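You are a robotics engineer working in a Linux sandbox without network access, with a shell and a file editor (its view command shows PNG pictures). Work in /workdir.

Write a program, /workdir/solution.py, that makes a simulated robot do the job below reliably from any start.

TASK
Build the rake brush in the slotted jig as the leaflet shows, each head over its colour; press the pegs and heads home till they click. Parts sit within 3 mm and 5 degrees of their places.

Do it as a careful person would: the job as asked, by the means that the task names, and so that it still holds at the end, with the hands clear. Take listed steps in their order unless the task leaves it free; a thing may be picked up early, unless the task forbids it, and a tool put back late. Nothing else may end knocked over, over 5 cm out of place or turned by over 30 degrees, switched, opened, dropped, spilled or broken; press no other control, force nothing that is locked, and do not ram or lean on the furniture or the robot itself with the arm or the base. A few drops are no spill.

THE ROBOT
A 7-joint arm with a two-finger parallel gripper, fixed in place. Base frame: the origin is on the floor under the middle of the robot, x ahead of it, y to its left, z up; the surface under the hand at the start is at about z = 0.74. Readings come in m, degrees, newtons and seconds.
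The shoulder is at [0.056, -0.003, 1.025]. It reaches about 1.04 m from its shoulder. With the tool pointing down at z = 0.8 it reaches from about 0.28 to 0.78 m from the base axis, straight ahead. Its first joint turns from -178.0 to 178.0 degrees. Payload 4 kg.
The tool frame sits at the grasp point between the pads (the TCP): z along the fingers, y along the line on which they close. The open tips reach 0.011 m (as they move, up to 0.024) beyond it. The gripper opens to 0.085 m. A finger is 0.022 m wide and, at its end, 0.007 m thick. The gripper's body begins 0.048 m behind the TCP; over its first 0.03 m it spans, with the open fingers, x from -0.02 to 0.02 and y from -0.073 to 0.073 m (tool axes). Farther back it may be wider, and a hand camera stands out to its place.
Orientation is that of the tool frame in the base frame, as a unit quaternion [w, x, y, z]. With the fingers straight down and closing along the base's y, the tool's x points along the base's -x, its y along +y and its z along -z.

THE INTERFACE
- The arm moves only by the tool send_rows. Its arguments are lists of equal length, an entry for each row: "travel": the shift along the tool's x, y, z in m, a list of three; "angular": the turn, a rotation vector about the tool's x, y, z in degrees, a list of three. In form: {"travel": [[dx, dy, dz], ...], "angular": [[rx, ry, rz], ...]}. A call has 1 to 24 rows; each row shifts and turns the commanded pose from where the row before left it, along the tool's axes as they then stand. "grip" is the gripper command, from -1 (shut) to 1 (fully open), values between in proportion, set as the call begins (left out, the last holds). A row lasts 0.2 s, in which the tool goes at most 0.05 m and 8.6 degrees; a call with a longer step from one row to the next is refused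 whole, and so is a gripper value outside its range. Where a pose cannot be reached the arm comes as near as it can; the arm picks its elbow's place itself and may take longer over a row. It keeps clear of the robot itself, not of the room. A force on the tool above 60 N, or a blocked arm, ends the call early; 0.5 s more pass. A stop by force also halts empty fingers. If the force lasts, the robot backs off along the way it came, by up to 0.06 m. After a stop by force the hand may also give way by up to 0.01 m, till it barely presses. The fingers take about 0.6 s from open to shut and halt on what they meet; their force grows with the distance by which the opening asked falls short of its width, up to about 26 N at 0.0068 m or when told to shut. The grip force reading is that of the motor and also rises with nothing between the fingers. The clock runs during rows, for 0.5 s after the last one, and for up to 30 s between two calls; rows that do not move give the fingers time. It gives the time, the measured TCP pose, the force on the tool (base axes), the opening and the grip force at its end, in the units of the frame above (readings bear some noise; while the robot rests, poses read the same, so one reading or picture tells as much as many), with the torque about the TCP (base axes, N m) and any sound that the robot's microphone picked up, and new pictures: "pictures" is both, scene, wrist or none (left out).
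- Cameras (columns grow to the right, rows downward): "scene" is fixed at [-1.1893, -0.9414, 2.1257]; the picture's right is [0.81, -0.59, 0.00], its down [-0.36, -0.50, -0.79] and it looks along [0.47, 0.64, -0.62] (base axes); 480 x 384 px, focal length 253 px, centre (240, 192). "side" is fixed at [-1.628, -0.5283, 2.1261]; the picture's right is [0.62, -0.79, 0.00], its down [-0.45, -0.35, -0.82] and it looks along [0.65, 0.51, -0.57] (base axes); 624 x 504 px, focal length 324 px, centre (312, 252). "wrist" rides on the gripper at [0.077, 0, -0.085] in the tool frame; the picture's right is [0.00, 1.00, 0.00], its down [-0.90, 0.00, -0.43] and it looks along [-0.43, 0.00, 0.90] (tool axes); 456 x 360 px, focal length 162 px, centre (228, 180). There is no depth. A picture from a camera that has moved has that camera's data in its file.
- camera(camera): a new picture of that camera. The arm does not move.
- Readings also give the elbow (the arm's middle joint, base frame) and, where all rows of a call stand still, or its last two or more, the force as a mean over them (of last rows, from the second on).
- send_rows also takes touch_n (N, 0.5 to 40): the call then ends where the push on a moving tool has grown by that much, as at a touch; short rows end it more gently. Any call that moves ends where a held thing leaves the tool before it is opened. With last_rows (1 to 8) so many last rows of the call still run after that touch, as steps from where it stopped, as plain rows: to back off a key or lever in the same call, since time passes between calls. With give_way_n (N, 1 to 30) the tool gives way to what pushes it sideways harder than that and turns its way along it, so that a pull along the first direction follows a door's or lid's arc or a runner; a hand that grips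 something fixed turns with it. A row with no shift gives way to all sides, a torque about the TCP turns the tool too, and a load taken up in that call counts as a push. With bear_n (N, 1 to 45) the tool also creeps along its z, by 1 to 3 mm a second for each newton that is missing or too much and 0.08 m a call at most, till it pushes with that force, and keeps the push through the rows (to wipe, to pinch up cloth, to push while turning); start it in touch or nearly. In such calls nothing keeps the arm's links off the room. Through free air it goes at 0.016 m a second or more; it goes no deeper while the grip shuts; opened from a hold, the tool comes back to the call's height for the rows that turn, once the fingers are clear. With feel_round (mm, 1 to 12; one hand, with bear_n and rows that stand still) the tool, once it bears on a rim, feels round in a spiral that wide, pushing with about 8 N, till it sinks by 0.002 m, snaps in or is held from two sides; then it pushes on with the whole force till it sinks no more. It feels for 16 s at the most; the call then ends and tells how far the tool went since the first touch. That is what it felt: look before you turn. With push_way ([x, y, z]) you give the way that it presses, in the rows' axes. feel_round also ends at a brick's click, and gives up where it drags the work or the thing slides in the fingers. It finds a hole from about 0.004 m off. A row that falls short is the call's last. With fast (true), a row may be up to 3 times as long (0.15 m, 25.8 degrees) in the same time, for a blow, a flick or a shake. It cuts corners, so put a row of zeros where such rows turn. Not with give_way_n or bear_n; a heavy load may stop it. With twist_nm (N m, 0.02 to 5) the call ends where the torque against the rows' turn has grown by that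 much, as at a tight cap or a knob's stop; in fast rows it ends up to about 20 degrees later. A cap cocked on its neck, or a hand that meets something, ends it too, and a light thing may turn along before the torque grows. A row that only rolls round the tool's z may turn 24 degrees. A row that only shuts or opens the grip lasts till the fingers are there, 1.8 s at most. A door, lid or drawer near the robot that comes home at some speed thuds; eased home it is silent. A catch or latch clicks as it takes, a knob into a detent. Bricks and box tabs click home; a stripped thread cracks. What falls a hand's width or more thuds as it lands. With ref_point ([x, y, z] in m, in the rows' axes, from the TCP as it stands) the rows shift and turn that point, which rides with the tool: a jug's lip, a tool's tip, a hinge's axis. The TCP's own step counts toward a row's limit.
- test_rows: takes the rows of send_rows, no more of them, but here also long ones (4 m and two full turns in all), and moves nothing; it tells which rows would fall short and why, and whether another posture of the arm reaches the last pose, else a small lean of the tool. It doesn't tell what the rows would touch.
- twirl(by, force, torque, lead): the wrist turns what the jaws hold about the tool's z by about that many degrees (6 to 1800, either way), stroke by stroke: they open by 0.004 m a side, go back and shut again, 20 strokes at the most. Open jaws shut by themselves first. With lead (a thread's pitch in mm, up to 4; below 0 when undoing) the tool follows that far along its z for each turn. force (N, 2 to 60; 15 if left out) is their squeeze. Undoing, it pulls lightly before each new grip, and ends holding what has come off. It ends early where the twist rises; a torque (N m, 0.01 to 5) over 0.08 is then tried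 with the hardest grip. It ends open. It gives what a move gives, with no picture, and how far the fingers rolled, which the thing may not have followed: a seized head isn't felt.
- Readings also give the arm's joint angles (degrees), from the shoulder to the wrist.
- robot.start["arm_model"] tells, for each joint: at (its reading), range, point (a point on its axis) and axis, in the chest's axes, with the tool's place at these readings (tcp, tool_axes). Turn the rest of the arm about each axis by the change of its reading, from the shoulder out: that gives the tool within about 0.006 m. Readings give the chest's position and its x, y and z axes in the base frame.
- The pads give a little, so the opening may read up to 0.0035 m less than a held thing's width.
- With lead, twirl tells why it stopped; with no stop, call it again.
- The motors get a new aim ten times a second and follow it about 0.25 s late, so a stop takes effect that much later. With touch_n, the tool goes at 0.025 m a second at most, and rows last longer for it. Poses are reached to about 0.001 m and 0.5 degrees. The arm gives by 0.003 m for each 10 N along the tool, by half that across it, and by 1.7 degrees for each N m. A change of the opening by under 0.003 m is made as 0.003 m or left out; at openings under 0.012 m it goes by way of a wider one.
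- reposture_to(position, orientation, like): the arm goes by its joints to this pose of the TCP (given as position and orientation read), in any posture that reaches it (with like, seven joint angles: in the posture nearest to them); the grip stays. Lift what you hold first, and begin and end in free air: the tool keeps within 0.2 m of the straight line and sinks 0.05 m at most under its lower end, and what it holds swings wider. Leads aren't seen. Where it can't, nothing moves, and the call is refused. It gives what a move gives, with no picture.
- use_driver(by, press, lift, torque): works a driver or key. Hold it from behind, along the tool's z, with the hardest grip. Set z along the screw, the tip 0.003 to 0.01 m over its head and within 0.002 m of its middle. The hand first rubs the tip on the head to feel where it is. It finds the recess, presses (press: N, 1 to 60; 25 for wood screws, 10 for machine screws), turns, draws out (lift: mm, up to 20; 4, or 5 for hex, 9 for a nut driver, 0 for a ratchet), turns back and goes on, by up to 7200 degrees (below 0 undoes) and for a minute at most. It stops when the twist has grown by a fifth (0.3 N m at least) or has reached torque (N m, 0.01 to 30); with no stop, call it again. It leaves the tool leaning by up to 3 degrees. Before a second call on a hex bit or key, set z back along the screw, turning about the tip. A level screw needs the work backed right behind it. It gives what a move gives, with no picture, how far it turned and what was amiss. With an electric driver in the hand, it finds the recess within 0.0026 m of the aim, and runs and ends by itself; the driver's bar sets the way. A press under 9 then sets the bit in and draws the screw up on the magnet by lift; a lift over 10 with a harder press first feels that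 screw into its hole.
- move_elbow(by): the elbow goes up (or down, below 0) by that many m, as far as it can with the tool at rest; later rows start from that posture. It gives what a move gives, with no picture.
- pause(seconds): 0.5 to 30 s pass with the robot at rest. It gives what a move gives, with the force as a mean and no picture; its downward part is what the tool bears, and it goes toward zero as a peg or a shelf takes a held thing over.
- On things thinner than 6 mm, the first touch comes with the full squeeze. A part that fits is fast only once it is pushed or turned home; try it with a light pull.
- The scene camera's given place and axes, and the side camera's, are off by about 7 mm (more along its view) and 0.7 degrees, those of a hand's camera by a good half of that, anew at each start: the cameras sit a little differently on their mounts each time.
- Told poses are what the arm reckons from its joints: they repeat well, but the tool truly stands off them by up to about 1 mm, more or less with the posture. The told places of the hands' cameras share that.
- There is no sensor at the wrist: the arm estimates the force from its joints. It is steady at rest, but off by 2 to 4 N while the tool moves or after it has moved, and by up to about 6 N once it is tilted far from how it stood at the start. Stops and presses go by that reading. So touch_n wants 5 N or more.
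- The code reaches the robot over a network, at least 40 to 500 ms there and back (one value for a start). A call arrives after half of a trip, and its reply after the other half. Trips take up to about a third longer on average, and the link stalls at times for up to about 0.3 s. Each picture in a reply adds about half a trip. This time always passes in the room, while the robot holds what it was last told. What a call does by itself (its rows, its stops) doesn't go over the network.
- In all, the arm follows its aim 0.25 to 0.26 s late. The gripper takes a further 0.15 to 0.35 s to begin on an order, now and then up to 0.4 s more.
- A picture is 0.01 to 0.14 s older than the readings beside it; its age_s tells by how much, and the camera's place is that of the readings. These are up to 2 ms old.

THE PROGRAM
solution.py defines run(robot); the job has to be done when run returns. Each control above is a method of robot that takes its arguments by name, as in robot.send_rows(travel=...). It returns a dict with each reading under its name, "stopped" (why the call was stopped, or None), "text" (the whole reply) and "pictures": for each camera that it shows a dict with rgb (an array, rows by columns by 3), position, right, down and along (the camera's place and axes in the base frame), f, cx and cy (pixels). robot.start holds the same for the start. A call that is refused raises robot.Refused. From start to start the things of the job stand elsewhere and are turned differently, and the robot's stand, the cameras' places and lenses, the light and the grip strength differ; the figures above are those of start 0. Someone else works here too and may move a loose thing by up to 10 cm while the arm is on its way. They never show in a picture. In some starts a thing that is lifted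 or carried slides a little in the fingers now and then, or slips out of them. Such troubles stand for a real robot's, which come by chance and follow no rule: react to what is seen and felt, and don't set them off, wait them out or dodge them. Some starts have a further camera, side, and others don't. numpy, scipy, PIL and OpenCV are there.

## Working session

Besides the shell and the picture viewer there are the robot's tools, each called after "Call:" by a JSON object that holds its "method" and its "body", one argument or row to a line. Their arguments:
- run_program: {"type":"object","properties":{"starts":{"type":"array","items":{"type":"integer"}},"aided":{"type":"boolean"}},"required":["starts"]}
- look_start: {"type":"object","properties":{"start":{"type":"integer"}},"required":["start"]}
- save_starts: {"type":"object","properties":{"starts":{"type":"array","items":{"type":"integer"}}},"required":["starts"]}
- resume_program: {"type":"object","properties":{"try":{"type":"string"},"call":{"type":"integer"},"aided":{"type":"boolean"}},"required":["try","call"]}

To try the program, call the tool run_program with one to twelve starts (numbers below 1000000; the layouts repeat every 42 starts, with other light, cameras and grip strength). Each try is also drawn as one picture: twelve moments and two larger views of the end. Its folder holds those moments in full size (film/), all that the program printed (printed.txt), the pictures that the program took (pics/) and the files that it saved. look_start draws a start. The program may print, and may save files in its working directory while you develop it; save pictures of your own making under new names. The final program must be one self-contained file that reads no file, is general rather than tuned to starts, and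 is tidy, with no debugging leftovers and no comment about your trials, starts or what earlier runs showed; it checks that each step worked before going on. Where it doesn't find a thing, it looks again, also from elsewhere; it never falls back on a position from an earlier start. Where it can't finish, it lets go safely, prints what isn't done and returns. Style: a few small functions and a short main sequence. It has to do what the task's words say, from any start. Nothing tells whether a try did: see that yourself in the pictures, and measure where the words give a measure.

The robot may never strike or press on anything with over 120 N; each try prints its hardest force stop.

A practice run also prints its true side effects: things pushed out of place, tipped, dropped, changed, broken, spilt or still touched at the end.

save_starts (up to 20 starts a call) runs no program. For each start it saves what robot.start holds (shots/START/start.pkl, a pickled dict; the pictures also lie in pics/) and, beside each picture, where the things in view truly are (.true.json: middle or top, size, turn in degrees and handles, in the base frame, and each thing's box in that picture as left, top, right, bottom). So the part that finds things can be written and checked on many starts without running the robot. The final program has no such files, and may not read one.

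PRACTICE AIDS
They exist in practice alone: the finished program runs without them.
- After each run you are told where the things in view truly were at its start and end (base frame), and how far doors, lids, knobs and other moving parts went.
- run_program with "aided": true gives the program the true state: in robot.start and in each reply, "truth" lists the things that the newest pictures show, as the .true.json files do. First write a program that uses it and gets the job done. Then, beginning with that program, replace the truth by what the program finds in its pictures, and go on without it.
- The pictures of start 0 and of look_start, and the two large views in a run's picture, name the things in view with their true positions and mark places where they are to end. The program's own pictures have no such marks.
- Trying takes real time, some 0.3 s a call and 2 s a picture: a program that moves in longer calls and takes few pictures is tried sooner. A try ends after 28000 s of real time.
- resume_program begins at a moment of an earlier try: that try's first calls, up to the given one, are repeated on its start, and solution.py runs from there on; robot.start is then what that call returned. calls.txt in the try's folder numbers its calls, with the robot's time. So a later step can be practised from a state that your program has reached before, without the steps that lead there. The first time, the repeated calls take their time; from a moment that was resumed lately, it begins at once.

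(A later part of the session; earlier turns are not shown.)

```bash
cd /workdir/dev; cat src/30_arm* src/40_bench*
```

```text
# ---------------------------------------------------------------- the arm

DETOURS = sorted(choices((0, -0.05, 0.05), (0, -0.08, 0.08), np.arange(0, 0.42, 0.03)).T,
                 key=lambda detour: np.abs(detour) @ (2.1, 2.2, 1))


class Kinematics:
    """Forward and inverse kinematics, for many postures at once."""

    def __init__(self, start, base, offsets=0):
        model = start["arm_model"]
        chest = base @ pose(np.array(start["chest axes"]).T, start["chest position"])
        self.base = base
        self.at = np.radians(model["at"]) - offsets
        self.low, self.high = np.radians(model["range"]).T
        self.points = apply(chest, model["point"])
        self.axes = unit(np.array(model["axis"]) @ chest[:3, :3].T)
        self.tool = chest @ pose(Rotation.from_matrix(np.array(model["tool_axes"]).T).as_matrix(), model["tcp"])

    def forward(self, q):
        """The tool's poses, and a point on each joint's axis with that axis."""
        R, p = np.tile(np.eye(3), (len(q), 1, 1)), np.zeros((len(q), 3))
        points, axes = [], []
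        for point, axis, angle in zip(self.points, self.axes, (q - self.at).T):
            points.append(R @ point + p)
            axes.append(R @ axis)
            R = R @ Rotation.from_rotvec(angle[:, None] * axis).as_matrix()
            p = points[-1] - R @ point
        return pose(R, p) @ self.tool, np.stack(points, 1), np.stack(axes, 1)

    def errors(self, q, offsets):
        """What takes the told poses at these postures to the true ones, if the joints read off by the offsets."""
        return self.forward(q + offsets)[0] @ inv(self.forward(q)[0])

    def solve(self, goals, q, rounds=30, upright=0.1):
        """Postures for the goals from the first guesses q, and which of them arrive."""
        low, high = self.low + np.radians(6), self.high - np.radians(6)
        q = np.clip(q, low, high)
        for i in range(rounds):
            T, points, axes = self.forward(q)
            twist = Rotation.from_matrix(goals[..., :3, :3] @ T[:, :3, :3].transpose(0, 2, 1)).as_rotvec()
            error = np.hstack([goals[..., :3, 3] - T[:, :3, 3], 0.3 * twist])
            J = np.concatenate([np.cross(axes, T[:, None, :3, 3] - points), 0.3 * axes], 2)
            ease = -0.15 * ((2 * q - low - high) / (high - low)) ** 7
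            ease[:, 2] -= upright * q[:, 2]
            ease *= i < rounds - 8
            rest = error - np.einsum("nj,njk->nk", ease, J)
            step = ease + (J @ np.linalg.solve(J.transpose(0, 2, 1) @ J + 2e-4 * np.eye(6), rest[..., None]))[..., 0]
            q = np.clip(q + step / np.maximum(1, np.abs(step).max(1, keepdims=True) / 0.4), low, high)
        return q, norm(error, axis=1) < 0.001

    def strain(self, q):
        """Grows as a posture nears a joint's limit, a stretched elbow or a straight wrist."""
        room = np.degrees(np.minimum(q - self.low, self.high - q))
        room[:, 3] = np.minimum(room[:, 3], np.degrees(q[:, 3]) - 15)
        straight = np.exp(-(np.degrees(q[:, 5]) / 18) ** 2)
        return 3 * np.exp(-np.maximum(room, 0) / 8).sum(1) + straight + 0.5 * q[:, 2] ** 2 + 0.1 * q[:, 4] ** 2

    def spare(self, goals):
        """How much farther the arm could reach than to these goals."""
        return ARM_LENGTH - norm(goals[:, :3, 3] - HAND_LENGTH * goals[:, :3, 2] - self.points[1], axis=1)

    def stretch(self, goals):
        """A quick guess at the strain of reaching far out; infinite for goals out of reach."""
        spare = self.spare(goals)
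        return np.where(spare > 0.01, 3 * np.exp(-np.abs(spare) / 0.015), np.inf)

    def postures(self, goals, near, calm=0.0):
        """For each goal the easiest posture and its cost (infinite if none); "calm" prices swings of the wrist."""
        wrist = apply(inv(self.base), goals[:, :3, 3] - HAND_LENGTH * goals[:, :3, 2])
        seeds = np.radians([(0, 35, 0, 85, j5, j6, j7) for j5, j6 in ((0, 60), (100, 60), (-100, 60), (0, -50))
                            for j7 in (-110, 0, 110)])
        near = np.broadcast_to(near, (len(goals), 7))[:, None]
        q = np.concatenate([np.tile(seeds, (len(goals), 1, 1)), near], 1)
        q[:, :-1, 0] = np.arctan2(wrist[:, 1:2], wrist[:, :1] - 0.06)
        each = q.shape[1]
        q, arrives = self.solve(np.repeat(goals, each, 0), q.reshape(-1, 7))
        way = np.abs(q - np.repeat(near[:, 0], each, 0))
        cost = self.strain(q) + 0.25 * way.max(1) + calm * np.maximum(way[:, [2, 4, 5]].sum(1) - 2, 0)
        cost = np.where(arrives & (np.abs(q[:, 2]) < 1.6), cost, np.inf).reshape(-1, each)
        best = cost.argmin(1) + each * np.arange(len(goals))
        return q[best], cost.min(1)

    def cheapest(self, goals, costs, near):
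        """The number of the goal that is best by its cost and its strain, and its posture; None if none is in reach."""
        costs = costs + self.stretch(goals)
        for batch in np.split(np.argsort(costs)[:np.isfinite(costs).sum()], (24, 120, 400)):
            if len(batch):
                postures, strain = self.postures(goals[batch], near)
                best = np.argmin(costs[batch] + strain)
                if np.isfinite(strain[best]):
                    return batch[best], postures[best]
        return None

    def gaps(self, q, balls, solids):
        """For each posture, the least gap that the hand with its load, and the forearm, keep."""
        T, points, _ = self.forward(q)
        forearm = pose(p=np.linspace(points[:, 3], points[:, 5], 8).reshape(-1, 3))
        return np.minimum(clearance(T, balls, solids),
                          clearance(forearm, np.array([[0, 0, 0, 0.05]]), solids).reshape(8, -1).min(0))


class Arm:
    """The robot, with its readings and moves given in the bench frame."""

    def __init__(self, robot):
        self.robot, self.reading = robot, robot.start
        self.load, self.clicks, self.pops = [], 0, 0
        self.rebase(np.eye(4))

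    def rebase(self, bench, offsets=0):
        self.base, self.offsets = inv(bench), offsets
        self.kinematics = Kinematics(self.robot.start, self.base, offsets)
        self.note({**self.reading, "heard": None})
        self.aim = self.tool

    def frame(self, q):
        """What takes poses told at this posture into the bench frame."""
        return self.kinematics.errors(q[None] - self.offsets, self.offsets)[0] @ self.base

    def note(self, reading):
        w, x, y, z = reading["orientation"]
        self.reading, self.opening, self.q = reading, reading["width"], np.radians(reading["joint angles"])
        self.tool = self.frame(self.q) @ pose(Rotation.from_quat([x, y, z, w]).as_matrix(), reading["position"])
        self.clicks += "snap" in str(reading.get("heard"))
        self.pops += "pop" in str(reading.get("heard"))
        return reading

    def balls(self):
        return np.vstack([hand_balls(self.opening), balls_in(self.load)])

    def rest(self, rows, **options):
        return self.note(self.robot.send_rows(travel=[[0, 0, 0]] * rows, angular=[[0, 0, 0]] * rows, **options))

    def grip(self, opening):
        return self.rest(1, grip=float(np.clip(2 * opening / FULL_OPENING - 1, -1, 1)))

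    def line(self, goal, step=0.02, **options):
        """Moves the tool straight to the goal. Rows start from the commanded pose, kept in self.aim."""
        shift = goal[:3, 3] - self.aim[:3, 3]
        twist = Rotation.from_matrix(self.aim[:3, :3].T @ goal[:3, :3]).as_rotvec()
        count = int(np.clip(np.ceil(max(norm(shift) / step, np.degrees(norm(twist)) / 5)), 1, 24))
        axes = self.aim[:3, :3] @ Rotation.from_rotvec(np.outer(np.arange(count) / count, twist)).as_matrix()
        reading = self.note(self.robot.send_rows(travel=(shift @ axes / count).tolist(),
                                                 angular=[(np.degrees(twist) / count).tolist()] * count, **options))
        left = unit(shift) @ (goal[:3, 3] - self.tool[:3, 3]) if reading["stopped"] else 0
        self.aim = shifted(goal, -left * unit(shift))
        if self.load and self.opening < 0.003:
            raise Trouble("a part slipped out of the fingers")
        return reading

    def lower(self, goal, force=7, step=0.02):
        """Goes gently down to the goal, or to a touch; gives the height that is left."""
        self.line(goal, step, touch_n=force)
        return self.tool[2, 3] - goal[2, 3]

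    def route(self, q, detour):
        """Postures on the straight way to q, shifted aside and kept above its lower end by the detour."""
        count = int(np.ceil(np.abs(q - self.q).max() / np.radians(50)))
        share = np.linspace(0, 1, count + 1)[:, None]
        vias = self.q + share * (q - self.q)
        tools = self.kinematics.forward(vias)[0]
        line = tools[0, :3, 3] + share * (tools[-1, :3, 3] - tools[0, :3, 3])
        lifts = np.maximum(line[:, 2].min() + detour[2] - line[:, 2], 0)
        tools[:, :3, 3] = line + detour * (1, 1, 0) + np.outer(lifts, Z)
        pulled, arrives = self.kinematics.solve(tools, vias, rounds=16, upright=0)
        vias[:, 1] -= np.sign(vias[:, 1]) * lifts / 0.6
        vias[arrives] = pulled[arrives]
        wanted = norm(tools[:, :3, 3] - line, axis=1) > 0.005
        wanted[1:-1] = True
        return np.vstack([vias[wanted], q])

    def travel(self, goal, posture, solids):
        """Goes through free air to the goal, in about this posture and no higher than it has to."""
        (q,), _ = self.kinematics.solve(goal[None], posture[None], upright=0.02)
        ends, balls = np.array([self.q, q]), self.balls()
        tools = self.kinematics.forward(ends)[0]
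        if norm(tools[1] - goal) > 0.01:
            raise Trouble("a pose is out of reach")
        near = [clearance(tools, balls, [s]).min() < 0.004 for s in solids]
        groups = [[s for s, n in zip(solids, near) if not n]] + [[s] for s, n in zip(solids, near) if n]
        at_ends = [self.kinematics.gaps(ends, balls, group) for group in groups]
        to_the_edge = min(TABLE_EDGE + 0.05 - tools[:, 0, 3].min(), 0) if self.load else -1
        for detour in sorted(DETOURS, key=lambda detour: detour[0] < to_the_edge):
            route = self.route(q, detour)
            path = np.linspace(np.vstack([self.q, route[:-1]]), route, 14)[1:].reshape(-1, 7)
            away = norm(self.kinematics.forward(path)[0][:, None, :3, 3] - tools[:, :3, 3], axis=2)
            more = 0.05 * np.maximum(away - 0.04, 0)
            needed = [np.min(np.minimum(gap - 0.001, gap / 3) + more, 1).clip(max=0.015) for gap in at_ends]
            if all(np.all(self.kinematics.gaps(path, balls, group) >= n) for group, n in zip(groups, needed)):
                for via in route:
                    self.swing(via)
                return
        raise Trouble("no free way for the arm")

    def swing(self, q, splits=4):
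        """Turns the joints to the posture q; a swing that is refused is tried in two halves."""
        aim = self.kinematics.forward(q[None])[0][0]
        tool = inv(self.frame(q)) @ aim
        x, y, z, w = Rotation.from_matrix(tool[:3, :3]).as_quat()
        try:
            self.note(self.robot.reposture_to(position=tool[:3, 3].tolist(), orientation=[w, x, y, z],
                                              like=np.degrees(q).tolist()))
        except self.robot.Refused as refusal:
            if not splits:
                raise Trouble(f"the arm refused a move: {refusal}")
            self.swing((self.q + q) / 2, splits - 1)
            return self.swing(q, splits - 1)
        self.aim = self.tool if self.reading["stopped"] else aim
        if self.reading["stopped"]:
            raise Trouble(f"the arm was stopped: {self.reading['stopped']}")

# ---------------------------------------------------------------- pictures, and the bench in them

class Picture:
    """A picture of the hand camera."""

    def __init__(self, shot, opening, q):
        axes = np.array([shot["right"], shot["down"], shot["along"]]).T
        self.told = self.camera = pose(Rotation.from_matrix(axes).as_matrix(), shot["position"])
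        self.focal, self.centre = shot["f"], np.array([shot["cx"], shot["cy"]]) - 0.5
        self.rgb = cv2.GaussianBlur(shot["rgb"].astype("f4"), (0, 0), 0.6)
        self.opening, self.q = opening, q
        self.open_view = self.past_the_hand()

    def project(self, points, camera=None):
        local = apply(inv(self.camera if camera is None else camera), points)
        return self.focal * local[..., :2] / np.maximum(local[..., 2:], 1e-3) + self.centre

    def past_the_hand(self):
        """1 where neither the hand nor the picture's rim is in the way."""
        mask = np.zeros(self.rgb.shape[:2], "u1")
        mask[3:-3, 3:-3] = 1
        y, z = self.opening / 2, tip_reach(self.opening)
        links = [box("hand", (0, s * (y + 0.028), z - 0.075), (0.016, 0.016, 0.03)) for s in (1, -1)]
        for s in finger_solids(self.opening) + links + [box("hand", (0, 0, -0.075), (0.03, 0.07, 0.012))]:
            pixels = np.clip(self.project(corners(s._replace(half=s.half + 0.003)), CAMERA_MOUNT), -3000, 3000)
            cv2.fillConvexPoly(mask, cv2.convexHull(pixels.round().astype("i4")), 0)
        return mask.astype("f4")


def sample(image, pixels):
    """The image's values at these places, 0 outside it."""
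    places = np.clip(pixels, -9, 9999).reshape(len(pixels), -1, 2).astype("f4")
    values = cv2.remap(image, places[..., 0], places[..., 1], cv2.INTER_LINEAR)
    return values.reshape(pixels.shape[:-1] + image.shape[2:])


def correlate(image, template):
    """Correlation with the template's middle laid on each pixel."""
    return cv2.filter2D(image.astype("f4"), -1, template.astype("f4"), borderType=cv2.BORDER_CONSTANT)


def guess_bench(pictures, table_height):
    """Matches the warm colours of racks, tapes and floor; gives the match's worth and the bench's pose."""
    step = 0.006
    ground = grid(np.arange(-0.3, 1.3, step), np.arange(-1.2, 1.2, step), [table_height + 0.01])[:, :, 0]
    warmth, count = 0, 0
    for picture in pictures:
        red, _, blue = np.moveaxis(picture.rgb + 5, 2, 0)
        pixels = picture.project(ground, picture.told)
        warmth += sample((red - blue) / (red + blue) * picture.open_view, pixels)
        count += sample(picture.open_view, pixels)
    seen = count > 0.9
    warmth = warmth * seen / np.maximum(count, 0.9)
    around = grid(*[np.arange(-70, 71) * step] * 2, [0])[:, :, 0]
    best = (-1, None)
    for yaw in range(-90, 91, 3):
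        spots = around @ turn(Z, yaw)
        window = (np.abs(spots[..., 0] + 0.07) < 0.18) & (np.abs(spots[..., 1]) < 0.36)
        warm = np.any([distance(spots, s) < 1e-6 for s in [CANE_RACK, PIN_RACK] + TAPES], 0)
        warm = ((warm | (spots[..., 0] < TABLE_EDGE)) + 0.5 * (distance(spots, JIG) < 1e-6)) * window
        n, a, b = correlate(seen, window) + 1, correlate(warmth, window), correlate(seen, warm)
        spread = (np.maximum(correlate(warmth ** 2, window) - a * a / n, 1)
                  * np.maximum(correlate(seen, warm ** 2) - b * b / n, 1))
        match = (correlate(warmth, warm) - a * b / n) * np.sqrt(n / window.sum() / spread)
        if match.max() > best[0]:
            best = (match.max(), pose(turn(Z, yaw), ground.reshape(-1, 3)[match.argmax()] - 0.01 * Z))
    return best


def outline(chain, count):
    """Points along a chain of corners, each paired with one a little farther on."""
    start, way = np.array(chain)[:-1, None], np.diff(chain, axis=0)[:, None]
    points = start + way * np.linspace(0.08, 0.92, count)[:, None]
    return np.stack([points, points + 1e-4 * unit(way)], 2).reshape(-1, 2, 3)


def top_outline(solid, count):
    """The top's rim, run round with the inside on the left."""
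    signs = np.array([(-1, -1, 1), (1, -1, 1), (1, 1, 1), (-1, 1, 1), (-1, -1, 1)])
    return outline(apply(solid.pose, signs * solid.half), count)


def nearest_edges(picture, pairs, polarity, reach):
    """Looks across each outline point for an edge (polarity 1: brighter on the left; 0: either way)."""
    along = unit(pairs[:, 1] - pairs[:, 0])
    across = along[:, ::-1] * (1, -1)
    offsets = np.arange(-reach - 1, reach + 1.01, 0.25)
    line = pairs[:, :1] + offsets[:, None] * across[:, None]
    profile = np.mean([sample(picture.rgb, line + k * along[:, None]) for k in (-0.7, 0, 0.7)], 0)
    change, offsets = profile[:, 4:] - profile[:, :-4], offsets[2:-2]
    slope = norm(change, axis=2) * (change[..., 0] * polarity[:, None] >= 0)
    slope = cv2.GaussianBlur(slope, (7, 1), 1.5)
    peak = (slope[:, 1:-1] >= slope[:, 2:]) & (slope[:, 1:-1] >= slope[:, :-2])
    i = np.argmax(peak * (slope * np.exp(-0.5 * (offsets / reach) ** 2))[:, 1:-1], 1) + 1
    a, b, c = (slope[np.arange(len(i)), i + k] for k in (-1, 0, 1))
    offset = offsets[i] + 0.25 * np.clip(0.5 * (a - c) / np.minimum(a - 2 * b + c, -1e-6), -1, 1)
    return pairs[:, 0] + offset[:, None] * across, across, (b > 4) & peak.any(1)


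def fit_edges(pictures, project, polarity, spread, reaches, always=0):
    """Fits values x, expected within their spread, so that the outline project(x) lies on edges.

    The last points, as many as "always", count even where the hand is. Gives x and the share that fits.
    """
    x, stiffness = np.zeros(len(spread)), spread ** -2.0
    for reach in reaches:
        found, weights = [], []
        for picture, pairs in zip(pictures, project(x)):
            found.append(nearest_edges(picture, pairs, polarity, reach))
            weights.append(1.0 * (sample(picture.open_view, pairs[:, 0]) > 0.99))
            weights[-1][len(pairs) - always:] = 0.1
        places, across, sharp = (np.concatenate(f) for f in zip(*found))
        weights = np.concatenate(weights)

        def misses(values):
            return np.sum((np.concatenate(project(values))[:, 0] - places) * across, 1)

        miss = misses(x)
        J = np.stack([(misses(x + 1e-5 * e) - miss) / 1e-5 for e in np.eye(len(x))], 1)
        step = np.zeros(len(x))
        for scale in max(0.3, reach / 4) * np.array([2] * 3 + [1] * 7):
            w = 2 * weights * sharp / (1 + ((miss + J @ step) / scale) ** 2) ** 2
            step = -np.linalg.solve(J.T @ (w[:, None] * J) + np.diag(stiffness), J.T @ (w * miss) + stiffness * x)
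        x = x + step
    return x, np.sum(weights * sharp * (np.abs(miss + J @ step) < 0.7)) / max(weights.sum(), 1)


def calibrate(pictures, arm):
    """The bench's pose, the camera's true seat and the joints' offsets from edges of bench and pads, and their fit."""
    slot = box("walnut", (0, 0, 0.023), (0.0114, 0.0135, 0.023))
    shapes = [(top_outline(JIG, 10), 0), (top_outline(slot, 4), -1), (top_outline(CANE_RACK, 12), 1),
              (top_outline(PIN_RACK, 12), 1)]
    shapes += [(top_outline(tape, 12).reshape(4, 12, 2, 3)[::2].reshape(-1, 2, 3), 1) for tape in TAPES]
    points = np.vstack([s for s, _ in shapes])
    y, z = FULL_OPENING / 2, tip_reach(FULL_OPENING)
    pads = np.vstack([outline([(0.011, a, z - 0.008), (0.011, a, z - 0.0376), (0.011, b, z - 0.0376),
                               (0.011, b, z - 0.008)], 5)
                      for a, b in ((y + 0.0015, y + 0.0069), (-y - 0.0069, -y - 0.0015))])
    polarity = np.concatenate([[sign] * len(s) for s, sign in shapes] + [[1] * len(pads)])

    def project(x):
        world, seat = apply(nudged(x[:6]), points), nudged(x[6:12])
        frames = arm.kinematics.errors(np.array([p.q for p in pictures]), x[12:]) @ arm.base
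        return [np.vstack([p.project(world, frame @ p.told @ seat), p.project(pads, CAMERA_MOUNT @ seat)])
                for p, frame in zip(pictures, frames)]

    spread = np.array([0.02, 0.02, 1e-5, 1e-5, 1e-5, 0.05] + [0.006, 0.006, 0.012, 0.01, 0.01, 0.01] + [0.002] * 7)
    x, share = fit_edges(pictures, project, polarity, spread, (8, 6, 4, 3, 2, 1.5, 1.5), len(pads))
    return inv(arm.base) @ nudged(x[:6]), nudged(x[6:12]), x[12:], share


def find_leaflet(pictures, near, aside):
    """The pose of the leaflet's foot near a guess, from the clean steps of colour across its lower and side edges."""
    foot = [(0, y, 0.005) for y in np.linspace(0.21, -0.21, 5)]
    card = outline([(0.05, 0.21, 0.092), *foot, (0.05, -0.21, 0.092)], 8)
    inward = np.cross(turn(Y, -60) @ Z, unit(card[:, 1] - card[:, 0]))
    yaw, x, y = choices(np.arange(-5, 6) * 1.5, np.arange(-10, 11) * 0.003, np.arange(-aside, aside, 0.004))
    guesses = near @ pose(turn(Z, yaw), np.c_[x, y, 0 * x])

    def contrast(picture, poses):
        shade = np.where(picture.open_view[..., None], np.log(picture.rgb + 10), np.nan)
        lines = [(card[:, 0] + depth * inward) @ poses[:, :3, :3].transpose(0, 2, 1) + poses[:, None, :3, 3]
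                 for depth in (0.008, 0.004, -0.004, -0.008)]
        steps = norm(np.diff([sample(shade, picture.project(line)) for line in lines], axis=0), axis=-1)
        return np.nansum(np.clip(steps[1] - steps[0] - steps[2], 0, 0.3), 1)

    contrasts = [sum(contrast(picture, poses) for picture in pictures) for poses in np.array_split(guesses, 6)]
    return guesses[np.concatenate(contrasts).argmax()]
```

```bash
cd /workdir/dev; cat src/45_parts* src/55_look*
```

```text
# ---------------------------------------------------------------- finding the parts

# Log brightness, warmth and greenness relative to the mat; spreads of brightness, along and across the hue.
STUFFS = {
    "mat": (-0.05, 0.005, 0, 0.16, 0.022, 0.01), "tape": (0.38, 0.33, 0.09, 0.1, 0.08, 0.022),
    "walnut": (-0.25, 0.44, -0.01, 0.35, 0.1, 0.022), "beech": (0.2, 0.47, 0.07, 0.22, 0.08, 0.016),
    "cherry": (-0.15, 0.66, 0, 0.4, 0.14, 0.025), "cane": (-0.3, 0.62, 0.17, 0.28, 0.15, 0.035),
    "peg": (-0.42, 0.35, -0.01, 0.24, 0.11, 0.016), "twine": (-0.28, 0.55, 0.12, 0.3, 0.14, 0.022),
    "flax": (-0.14, 0.8, 0.255, 0.27, 0.24, 0.026), "pine": (-0.4, 1.0, -0.05, 0.26, 0.27, 0.05),
    "rush": (-0.58, 0.17, 0.32, 0.28, 0.13, 0.032), "heather": (-0.87, 0.14, -0.02, 0.32, 0.07, 0.016),
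    "hemp": (0.2, 0.115, 0.025, 0.27, 0.045, 0.01)}
STUFF_NUMBER = {name: i for i, name in enumerate([*STUFFS, "other"])}
TO_SHADES = np.array([[1 / 3, 1, -0.5], [1 / 3, 0, 1], [1 / 3, -1, -0.5]], "f4")


def blur(image, sigma):
    return cv2.GaussianBlur(image.astype("f4"), (0, 0), sigma)


def likelihood(shade, stuff):
    light, warm, green, *spread = STUFFS[stuff]
    a, b = unit(np.array([warm, green]))
    off = (shade - np.float32([light, warm, green])) @ np.float32(np.array([[1, 0, 0], [0, a, -b], [0, b, a]]) / spread)
    fall = 1 / (1 + np.einsum("...i,...i", off, off) / 7)
    return fall ** 5 / np.float32(np.prod(spread))


class View:
    """A picture, or a cut from it, in colours relative to the mat's."""

    def __init__(self, camera, focal, centre, shade, open_view):
        self.camera, self.focal, self.centre, self.shade, self.open_view = camera, focal, centre, shade, open_view
        pixels = grid(*map(range, open_view.shape))[..., ::-1]
        self.rays = np.float32(np.dstack([(pixels - centre) / focal, np.ones(open_view.shape)]) @ camera[:3, :3].T)
        self.empty = np.full(open_view.shape, 9, "f4"), np.full(open_view.shape, STUFF_NUMBER["other"], "u1")

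    project = Picture.project

    def render(self, solids, onto=None):
        """For each pixel, the depth at which it meets these solids and the number of the stuff there."""
        depth, stuff = (layer.copy() for layer in onto or self.empty)
        for solid in solids:
            seen_at = self.project(corners(solid))
            (u0, v0), (u1, v1) = np.clip([seen_at.min(0), seen_at.max(0) + 2], 0, 9999).astype(int)
            window = np.s_[v0:v1, u0:u1]
            if depth[window].size:
                met = hit(self.camera[:3, 3], self.rays[window], solid)
                stuff[window][met < depth[window]] = STUFF_NUMBER[solid.stuff]
                depth[window] = np.minimum(depth[window], met)
        return depth, stuff

    def cut(self, point, size, pixels=128):
        """The square round a point, about that many metres wide."""
        zoom = pixels / size * apply(inv(self.camera), point)[2] / self.focal
        shift = pixels / 2 - zoom * self.project(point)
        warp = np.c_[zoom * np.eye(2), shift]
        return View(self.camera, zoom * self.focal, zoom * self.centre + shift,
                    *(cv2.warpAffine(image, warp, (pixels, pixels)) for image in (self.shade, self.open_view)))

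    def evidence(self, kind, behind):
        """For each stuff of a kind, how far each pixel speaks for it (1) or against it (-1)."""
        if not hasattr(self, "likely"):
            self.likely = {stuff: likelihood(self.shade, stuff) for stuff in STUFFS}
        near = {stuff: cv2.dilate(np.uint8(behind == i), np.ones((5, 5))) for stuff, i in STUFF_NUMBER.items()}
        expected = sum(near[stuff] * self.likely[stuff] for stuff in STUFFS) + 0.5
        anything = sum(self.likely.values())
        usable = (self.open_view > 0.99) & (behind != STUFF_NUMBER["other"])
        own = {s.stuff for s in kind.solids}
        expected += sum(3 * likelihood(4 * self.shade, stuff) for stuff in own)  # rims, half mixed with the mat
        mine = sum(self.likely[stuff] for stuff in own)
        foreign = 0.15 * (anything - mine)
        return {stuff: usable * (self.likely[stuff] - expected - 0.5 * foreign) / (mine + expected + foreign)
                for stuff in own}


def view_of(picture, fixed):
    view = View(picture.camera, picture.focal, picture.centre, np.log(picture.rgb + 8) @ TO_SHADES, picture.open_view)
    view.fixed = view.render(fixed)
    small, mat = view.shade[::4, ::4], ((view.fixed[1] == STUFF_NUMBER["mat"]) & (view.open_view > 0))[::4, ::4]
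    level = np.median(small[mat], 0) if mat.any() else small.mean((0, 1))
    for _ in range(3):
        weight = (mat * np.exp(-np.sum(((small - level) / (0.4, 0.12, 0.06)) ** 2, -1)))[..., None] + 1e-9
        mean = np.sum(weight * small, (0, 1)) / weight.sum()
        level = (blur(weight * small, 8) + 1e-3 * mean) / (blur(weight, 8)[..., None] + 1e-3)
    view.shade = view.shade - cv2.resize(np.float32(level), view.shade.shape[1::-1])
    light, warm, green = np.moveaxis(view.shade, 2, 0)
    glare = (picture.rgb.max(-1) > 235) & (light > 0.1) & (warm < 0.1) & (green < 0.045)
    view.shade[glare, 1:] = STUFFS["hemp"][1:3]
    view.open_view = view.open_view * ~(glare & (blur(view.fixed[1] == STUFF_NUMBER["tape"], 1) > 0.1))
    return view


def middle_of(kind, where):
    return apply(where, kind.length / 2 * Z)


def lying(kind, x=0.0, y=0.0, yaw=0.0):
    """The pose of a part that lies flat on the mat with its middle at (x, y)."""
    R = np.eye(3) if kind is YOKE else turn(Y, 90)
    height = -min(corners(s)[:, 2].min() for s in placed(pose(R), kind.solids))
    return pose(turn(Z, yaw), (x, y, height)) @ pose(R, -kind.length / 2 * R[:, 2] * (1, 1, 0))


def propped(kind, where):
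    return middle_of(kind, where)[2] > middle_of(kind, lying(kind))[2] + 0.002


def likely_places(kind, views, others, count, near=None):
    """The flat poses that match best in a map of the mat, drawn from all the views."""
    step, flat = 0.002, lying(kind)
    height = middle_of(kind, flat)[2]
    ground = grid(np.arange(-0.27, 0.3, step), np.arange(-0.46, 0.46, step), [height])[:, :, 0]
    if near is not None:
        ground = grid(*[np.arange(-0.11, 0.11, step)] * 2, [height])[:, :, 0] + near * (1, 1, 0)
    ground[..., 2] += floor_under(ground)
    maps, total = {s.stuff: 0 for s in kind.solids}, 10
    for view in views:
        depth, behind = view.render(others, view.fixed)
        pixels, sight = view.project(ground), ground - view.camera[:3, 3]
        weight = sample(view.open_view * (behind != STUFF_NUMBER["other"]), pixels)
        weight = weight * (sample(depth, pixels) > sight @ view.camera[:3, 2] - 0.012)
        weight *= sight[..., 2] ** 6 / np.sum(sight ** 2, -1) ** 5
        total += weight
        for stuff, evidence in view.evidence(kind, behind).items():
            maps[stuff] += weight * sample(evidence, pixels)
    around, yaws = grid(*[np.arange(-45, 46) * step] * 2, [height])[:, :, 0], np.arange(0, 360, 10)
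    match = np.zeros((len(yaws),) + ground.shape[:2], "f4")
    for layer, yaw in zip(match, yaws):
        for stuff in maps:
            solids = [s for s in placed(lying(kind, yaw=yaw), kind.solids) if s.stuff == stuff]
            shape = np.any([distance(around, s) < 0 for s in solids], 0)
            layer += correlate(maps[stuff] / total, shape) / np.sqrt(shape.sum())
    places = []
    for _ in range(count):
        k, i, j = np.unravel_index(match.argmax(), match.shape)
        places.append(raised(lying(kind, *ground[i, j, :2], yaws[k]), ground[i, j, 2] - height))
        match[np.cos(np.radians(yaws - yaws[k])) > 0.7, max(i - 8, 0):i + 9, max(j - 8, 0):j + 9] = -1e9
    return places


def align(kind, where, cuts, freedom):
    """Shifts and turns a pose till the part's outline fits in the cuts; gives it with the fit's worth."""
    middle, stiffness = pose(p=middle_of(kind, where)), np.array(freedom) ** -2.0
    x = np.zeros(6)
    for sigma in (5, 4, 3, 2, 2, 1.5, 1.2, 1.2):
        H, g, votes = np.diag(stiffness), -stiffness * x, {s.stuff: [] for s in kind.solids}
        solids = placed(middle @ nudged(x) @ inv(middle) @ where, kind.solids)
        for cut, ground, evidence in cuts:
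            depth, stuff = cut.render(solids)
            inside, shown = depth < 9, (depth < ground + 0.004) | (depth == 9)
            depth = blur(depth * inside, sigma) / (blur(inside, sigma) + 1e-6)
            for name, speaks in evidence.items():
                mask, sure = stuff == STUFF_NUMBER[name], np.abs(speaks) * shown
                votes[name] += [speaks[mask & (sure > 0)]]
                dv, du = np.gradient(blur(mask, sigma))
                rim = np.hypot(du, dv) > 0.03 / sigma
                slope = np.c_[du[rim], dv[rim]] @ cut.camera[:3, :2].T
                slope -= np.sum(slope * cut.rays[rim], 1, keepdims=True) * cut.camera[:3, 2]
                slope *= -cut.focal / np.maximum(depth[rim, None], 0.02)
                lever = cut.camera[:3, 3] + cut.rays[rim] * depth[rim, None] - middle[:3, 3] - x[:3]
                J = np.c_[slope, np.cross(lever, slope)]
                H += J.T @ (J * blur(sure, sigma)[rim, None])
                g += J.T @ blur(sure * ((speaks > 0) * 1.0 - mask), sigma)[rim]
        x = x + np.linalg.solve(H, g)
    worth = np.mean([sum(map(np.sum, v)) / (sum(map(len, v)) + 100) for v in votes.values()])
    return middle @ nudged(x) @ inv(middle) @ where, worth


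def cuts_round(kind, where, views, known):
    """For the nearest views: a cut round the part, the depth of what is known there, and the evidence."""
    middle, cuts = middle_of(kind, where), []
    size = 2 * max(norm(corners(s) - middle, axis=1).max() for s in placed(where, kind.solids)) + 0.035
    for view in sorted(views, key=lambda v: norm(v.camera[:3, 3] - middle)):
        ahead = apply(inv(view.camera), middle)[2] > 0.04
        if len(cuts) < 5 and ahead and sample(blur(view.open_view, 4), view.project(middle[None]))[0] > 0.3:
            cut = view.cut(middle, size)
            ground, behind = cut.render(known)
            cuts.append((cut, ground, cut.evidence(kind, behind)))
    return cuts


def fit_lying(kind, guess, views, known):
    """The pose and the fit's worth; a part lies flat unless it is clearly seen propped up on something."""
    cuts, sliding = cuts_round(kind, guess, views, known), (0.05, 0.05, 1e-6, 1e-5, 1e-5, 0.5)
    ahead = guess[:3, 0 if kind is YOKE else 2]
    middle, yaw = middle_of(kind, guess), np.degrees(np.arctan2(ahead[1], ahead[0]))
    guesses = [raised(lying(kind, *middle[:2], yaw + about), floor)
               for about in ((0, 180) if kind is CANE else (0,)) for floor in {0, floor_under(middle)}]
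    flat, worth = max((align(kind, guess, cuts, sliding) for guess in guesses), key=lambda fit: fit[1])
    rocking = 0.5 if kind is PEG or kind in HEADS else 0.05
    free, free_worth = align(kind, flat, cuts, (0.05, 0.05, 0.01, rocking, rocking, 0.5))
    gaps = clearance(np.array([flat, free]), balls_in(kind.solids), known)
    leaning = propped(kind, free) and abs(middle_of(kind, free)[2] - middle_of(kind, flat)[2]) > 0.003
    if leaning and (free_worth > worth + 0.03 or gaps[0] < -0.003):
        return free, free_worth + 30 * min(gaps[1] + 0.005, 0)
    if kind is PEG and free[2, 2] > 0.1:
        flat, worth = align(kind, flat @ PEG_ON_ITS_TIP, cuts, sliding)
    return flat, worth + 30 * min(gaps[0] + 0.005, 0)


def fit_standing(kind, where, views, known):
    """How well a part that stands in a known place fits the views."""
    return align(kind, where, cuts_round(kind, where, views, known), (1e-3, 1e-3, 1e-6, 1e-5, 1e-5, 1e-5))[1]


def find(kind, views, fixed, others, near=None):
    """The pose of the best match for this kind among the views, and its worth."""
    fits = []
    for place in likely_places(kind, views, others, 3, near):
        fits.append(fit_lying(kind, place, views, fixed + others))
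        if fits[-1][1] > 0.45:
            break
    return max(fits, key=lambda fit: fit[1])


# ---------------------------------------------------------------- looking

class Bench:
    """The robot at its bench, with what is known of the things there."""

    def __init__(self, robot):
        self.arm, self.eye = Arm(robot), np.eye(4)
        self.fixed, self.parts, self.held = [], [], None
        self.leaflet = self.first_leaflet = None

    def set_leaflet(self, foot):
        self.leaflet, self.fixed = foot, FIXED + placed(foot, LEAFLET)

    def loose(self):
        return [part for part in self.parts if not part.mounted and not part.racked]

    def others(self, but=None):
        return [solid for part in self.parts if part is not but for solid in part.solids()]

    def solids(self, but=None):
        return self.fixed + self.others(but)

    def picture(self):
        picture = Picture(self.arm.rest(1, pictures="wrist")["pictures"]["wrist"], self.arm.opening, self.arm.q)
        picture.camera = self.arm.frame(picture.q) @ picture.told @ self.eye
        return picture

    def views(self, pictures):
        return [view_of(picture, self.fixed) for picture in pictures]

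    def go(self, goals, costs):
        """Travels to the cheapest of these tool poses that has room and is within reach."""
        room = clearance(goals, self.arm.balls(), self.solids()) > 0.015
        best = self.arm.kinematics.cheapest(goals, np.where(room, costs, np.inf), self.arm.q)
        if not best:
            raise Trouble("no free pose is within reach")
        self.arm.travel(goals[best[0]], best[1], self.solids())

    def look(self, target, away, lean=0 * Z, roll=None, at=None):
        """A picture of the target from about so far away; the hand leans by the rotation vector "lean" (degrees)."""
        slant, side, spin, farther = choices((0, 12, 25, 40, 55), range(0, 360, 45), range(0, 360, 30), (1, 1.25, 1.6))
        R = turn(lean, norm(lean)) @ turn(Z, side) @ turn(Y, slant) @ turn(Z, spin - side) @ DOWN
        cameras = target - (away * farther)[:, None] * R[:, :, 2]
        costs = slant / 15 + 2 * farther + np.where((slant == 0) & (side > 0), np.inf, 0)
        if roll is not None:
            costs += 2 - 2 * np.cos(np.radians(spin - roll))
        if at is not None:
            costs += 3 * np.any([hit(target, cameras - target, solid) < 1 for solid in self.solids(at)], 0)
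        self.go(pose(R, cameras - R @ CAMERA_MOUNT[:3, 3]), costs)
        return self.picture()


def spot_bench(bench, overviews, heading):
    """Adds a look over the table from high up; gives the bench's rough pose if racks, tapes and jig stand out."""
    bench.arm.rebase(np.eye(4))
    bench.fixed = [box("other", (0.8, 0, TABLE_HEIGHT), (0.6, 1.5, 0.15))]
    bench.go(pose(turn(Z, heading)) @ pose(turn(Y, -20) @ turn(Z, [180]) @ DOWN, (0.6, 0, TABLE_HEIGHT + 0.38)), 0)
    overviews.append(bench.picture())
    worth, place = guess_bench(overviews, TABLE_HEIGHT)
    if worth < 0.5:
        raise Trouble("the jig isn't in sight")
    return place


def scan(bench, away=0.27):
    """Pictures of the whole mat."""
    loose = box("other", (0, 0, 0.04), (0.25, 0.45, 0.04))
    spots = [(-0.04, y, 0) for y in (0.27, 0.09, -0.09, -0.27)] + [(0.13, y, 0) for y in (-0.27, -0.09, 0.09, 0.27)]
    bench.fixed.append(loose)
    try:
        return [bench.look(np.array(spot), away, -15 * Y, roll=180) for spot in spots]
    finally:
        bench.fixed.pop()


def measure_bench(bench, place, zoom):
    """Fixes the bench frame, the camera's seat and the leaflet's place; gives the pictures taken for it."""
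    bench.arm.rebase(place)
    leaflet_somewhere = [solid._replace(half=solid.half + (0.02, 0.11, 0)) for solid in LEAFLET]
    bench.fixed = FIXED + placed(pose(p=0.1 * X), leaflet_somewhere)
    pictures = scan(bench, 0.27 / zoom)
    for lean, roll in ((-35 * X - 20 * Y, 180), (8 * X, 270), (35 * X - 20 * Y, 180), (-8 * X, 90)):
        pictures.append(bench.look(0.046 * Z, 0.2 / zoom, lean, roll))
    pictures.append(bench.look(LABEL.pose[:3, 3], 0.22 / zoom, -42 * Y, roll=90))
    place, bench.eye, offsets, share = calibrate(pictures, bench.arm)
    if share < 0.5:
        raise Trouble("the jig's place couldn't be measured")
    bench.arm.rebase(place, offsets)
    for picture in pictures:
        picture.camera = bench.arm.frame(picture.q) @ picture.told @ bench.eye
    bench.first_leaflet = find_leaflet(pictures, pose(p=0.12 * X), 0.12)
    bench.set_leaflet(bench.first_leaflet)
    return pictures


def read_label(pictures):
    """The kinds of head that the coloured squares on the jig ask for, from right to left."""
    square = choices([-0.037], np.linspace(-0.005, 0.005, 5), np.linspace(0.025, 0.035, 5)).T
    spots = square + np.outer(ROW, Y)[:, None]
    wanted = np.array([STUFFS[colour][:3] for colour in COLOURS])
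    for picture in sorted(pictures, key=lambda p: angle_between(p.camera[:3, 3] - LABEL.pose[:3, 3], -X)):
        shades = np.median(np.log(sample(picture.rgb, picture.project(spots)) + 8) @ TO_SHADES, 1)
        misfit = norm((shades - shades.mean(0))[:, None] - (wanted - wanted.mean(0)), axis=2)
        squares, heads = linear_sum_assignment(misfit ** 2)
        if misfit[squares, heads].max() < 0.4:
            return [HEADS[i] for i in heads]
    raise Trouble("the colours on the jig couldn't be read")


def survey(bench):
    """Finds the bench and reads its label, from ever new viewpoints if need be; gives pictures and heads."""
    overviews = [bench.picture()]
    for heading, zoom in ((0, 1), (45, 1.1), (-45, 0.9), (85, 1.05), (-85, 0.95), (20, 1), (-20, 1.15)):
        try:
            pictures = measure_bench(bench, spot_bench(bench, overviews, heading), zoom)
            return pictures, read_label(pictures)
        except Trouble as trouble:
            print(f"Looking again: {trouble}.")
    raise Trouble("the jig wasn't found")


def find_parts(bench, pictures):
    """Finds all the parts that lie about, the larger and gaudier ones first."""
    views = bench.views(pictures)
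    for part in bench.loose():
        part.racked = part.rack is not None and fit_standing(part.kind, part.rack, views, bench.solids(part)) > -0.15
        part.pose = part.rack if part.racked else None
    for part in sorted(bench.loose(), key=lambda part: (part.kind is PEG, part.kind not in HEADS)):
        where, worth = find(part.kind, views, bench.fixed, bench.others(part))
        part.pose = where if worth > 0.1 else None


def look_over(bench):
    """Finds the leaflet and the loose parts anew."""
    pictures = scan(bench)
    bench.set_leaflet(find_leaflet(pictures, shifted(bench.leaflet, 0.009 * X), 0.02))
    find_parts(bench, pictures)


def look_closely(bench, part):
    """Two pictures of a lying part, from either side of its length."""
    middle = middle_of(part.kind, part.pose)
    return bench.views([bench.look(middle, 0.16, side * 18 * length_of(part), at=part) for side in (1, -1)])


def locate(bench, part):
    """Measures where a part lies now; searches near by, then all over, if it isn't where it was."""
    kind = part.kind
    for away in (0.27, 0.22, 0.3, 0.25):
        if part.pose is None:
            part.pose, _ = find(kind, bench.views(scan(bench, away)), bench.fixed, bench.others(part))
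        views = look_closely(bench, part)
        where, worth = fit_lying(kind, part.pose, views, bench.solids(part))
        if worth < 0.45:
            near_by = find(kind, views, bench.fixed, bench.others(part), middle_of(kind, where))
            where, worth = max((where, worth), near_by, key=lambda fit: fit[1])
        moved = norm(middle_of(kind, where) - middle_of(kind, part.pose))
        part.pose = where if worth > 0.25 else None
        if worth > 0.25 and moved < 0.03:
            return
    raise Lost(f"the {kind.name} wasn't found")
```

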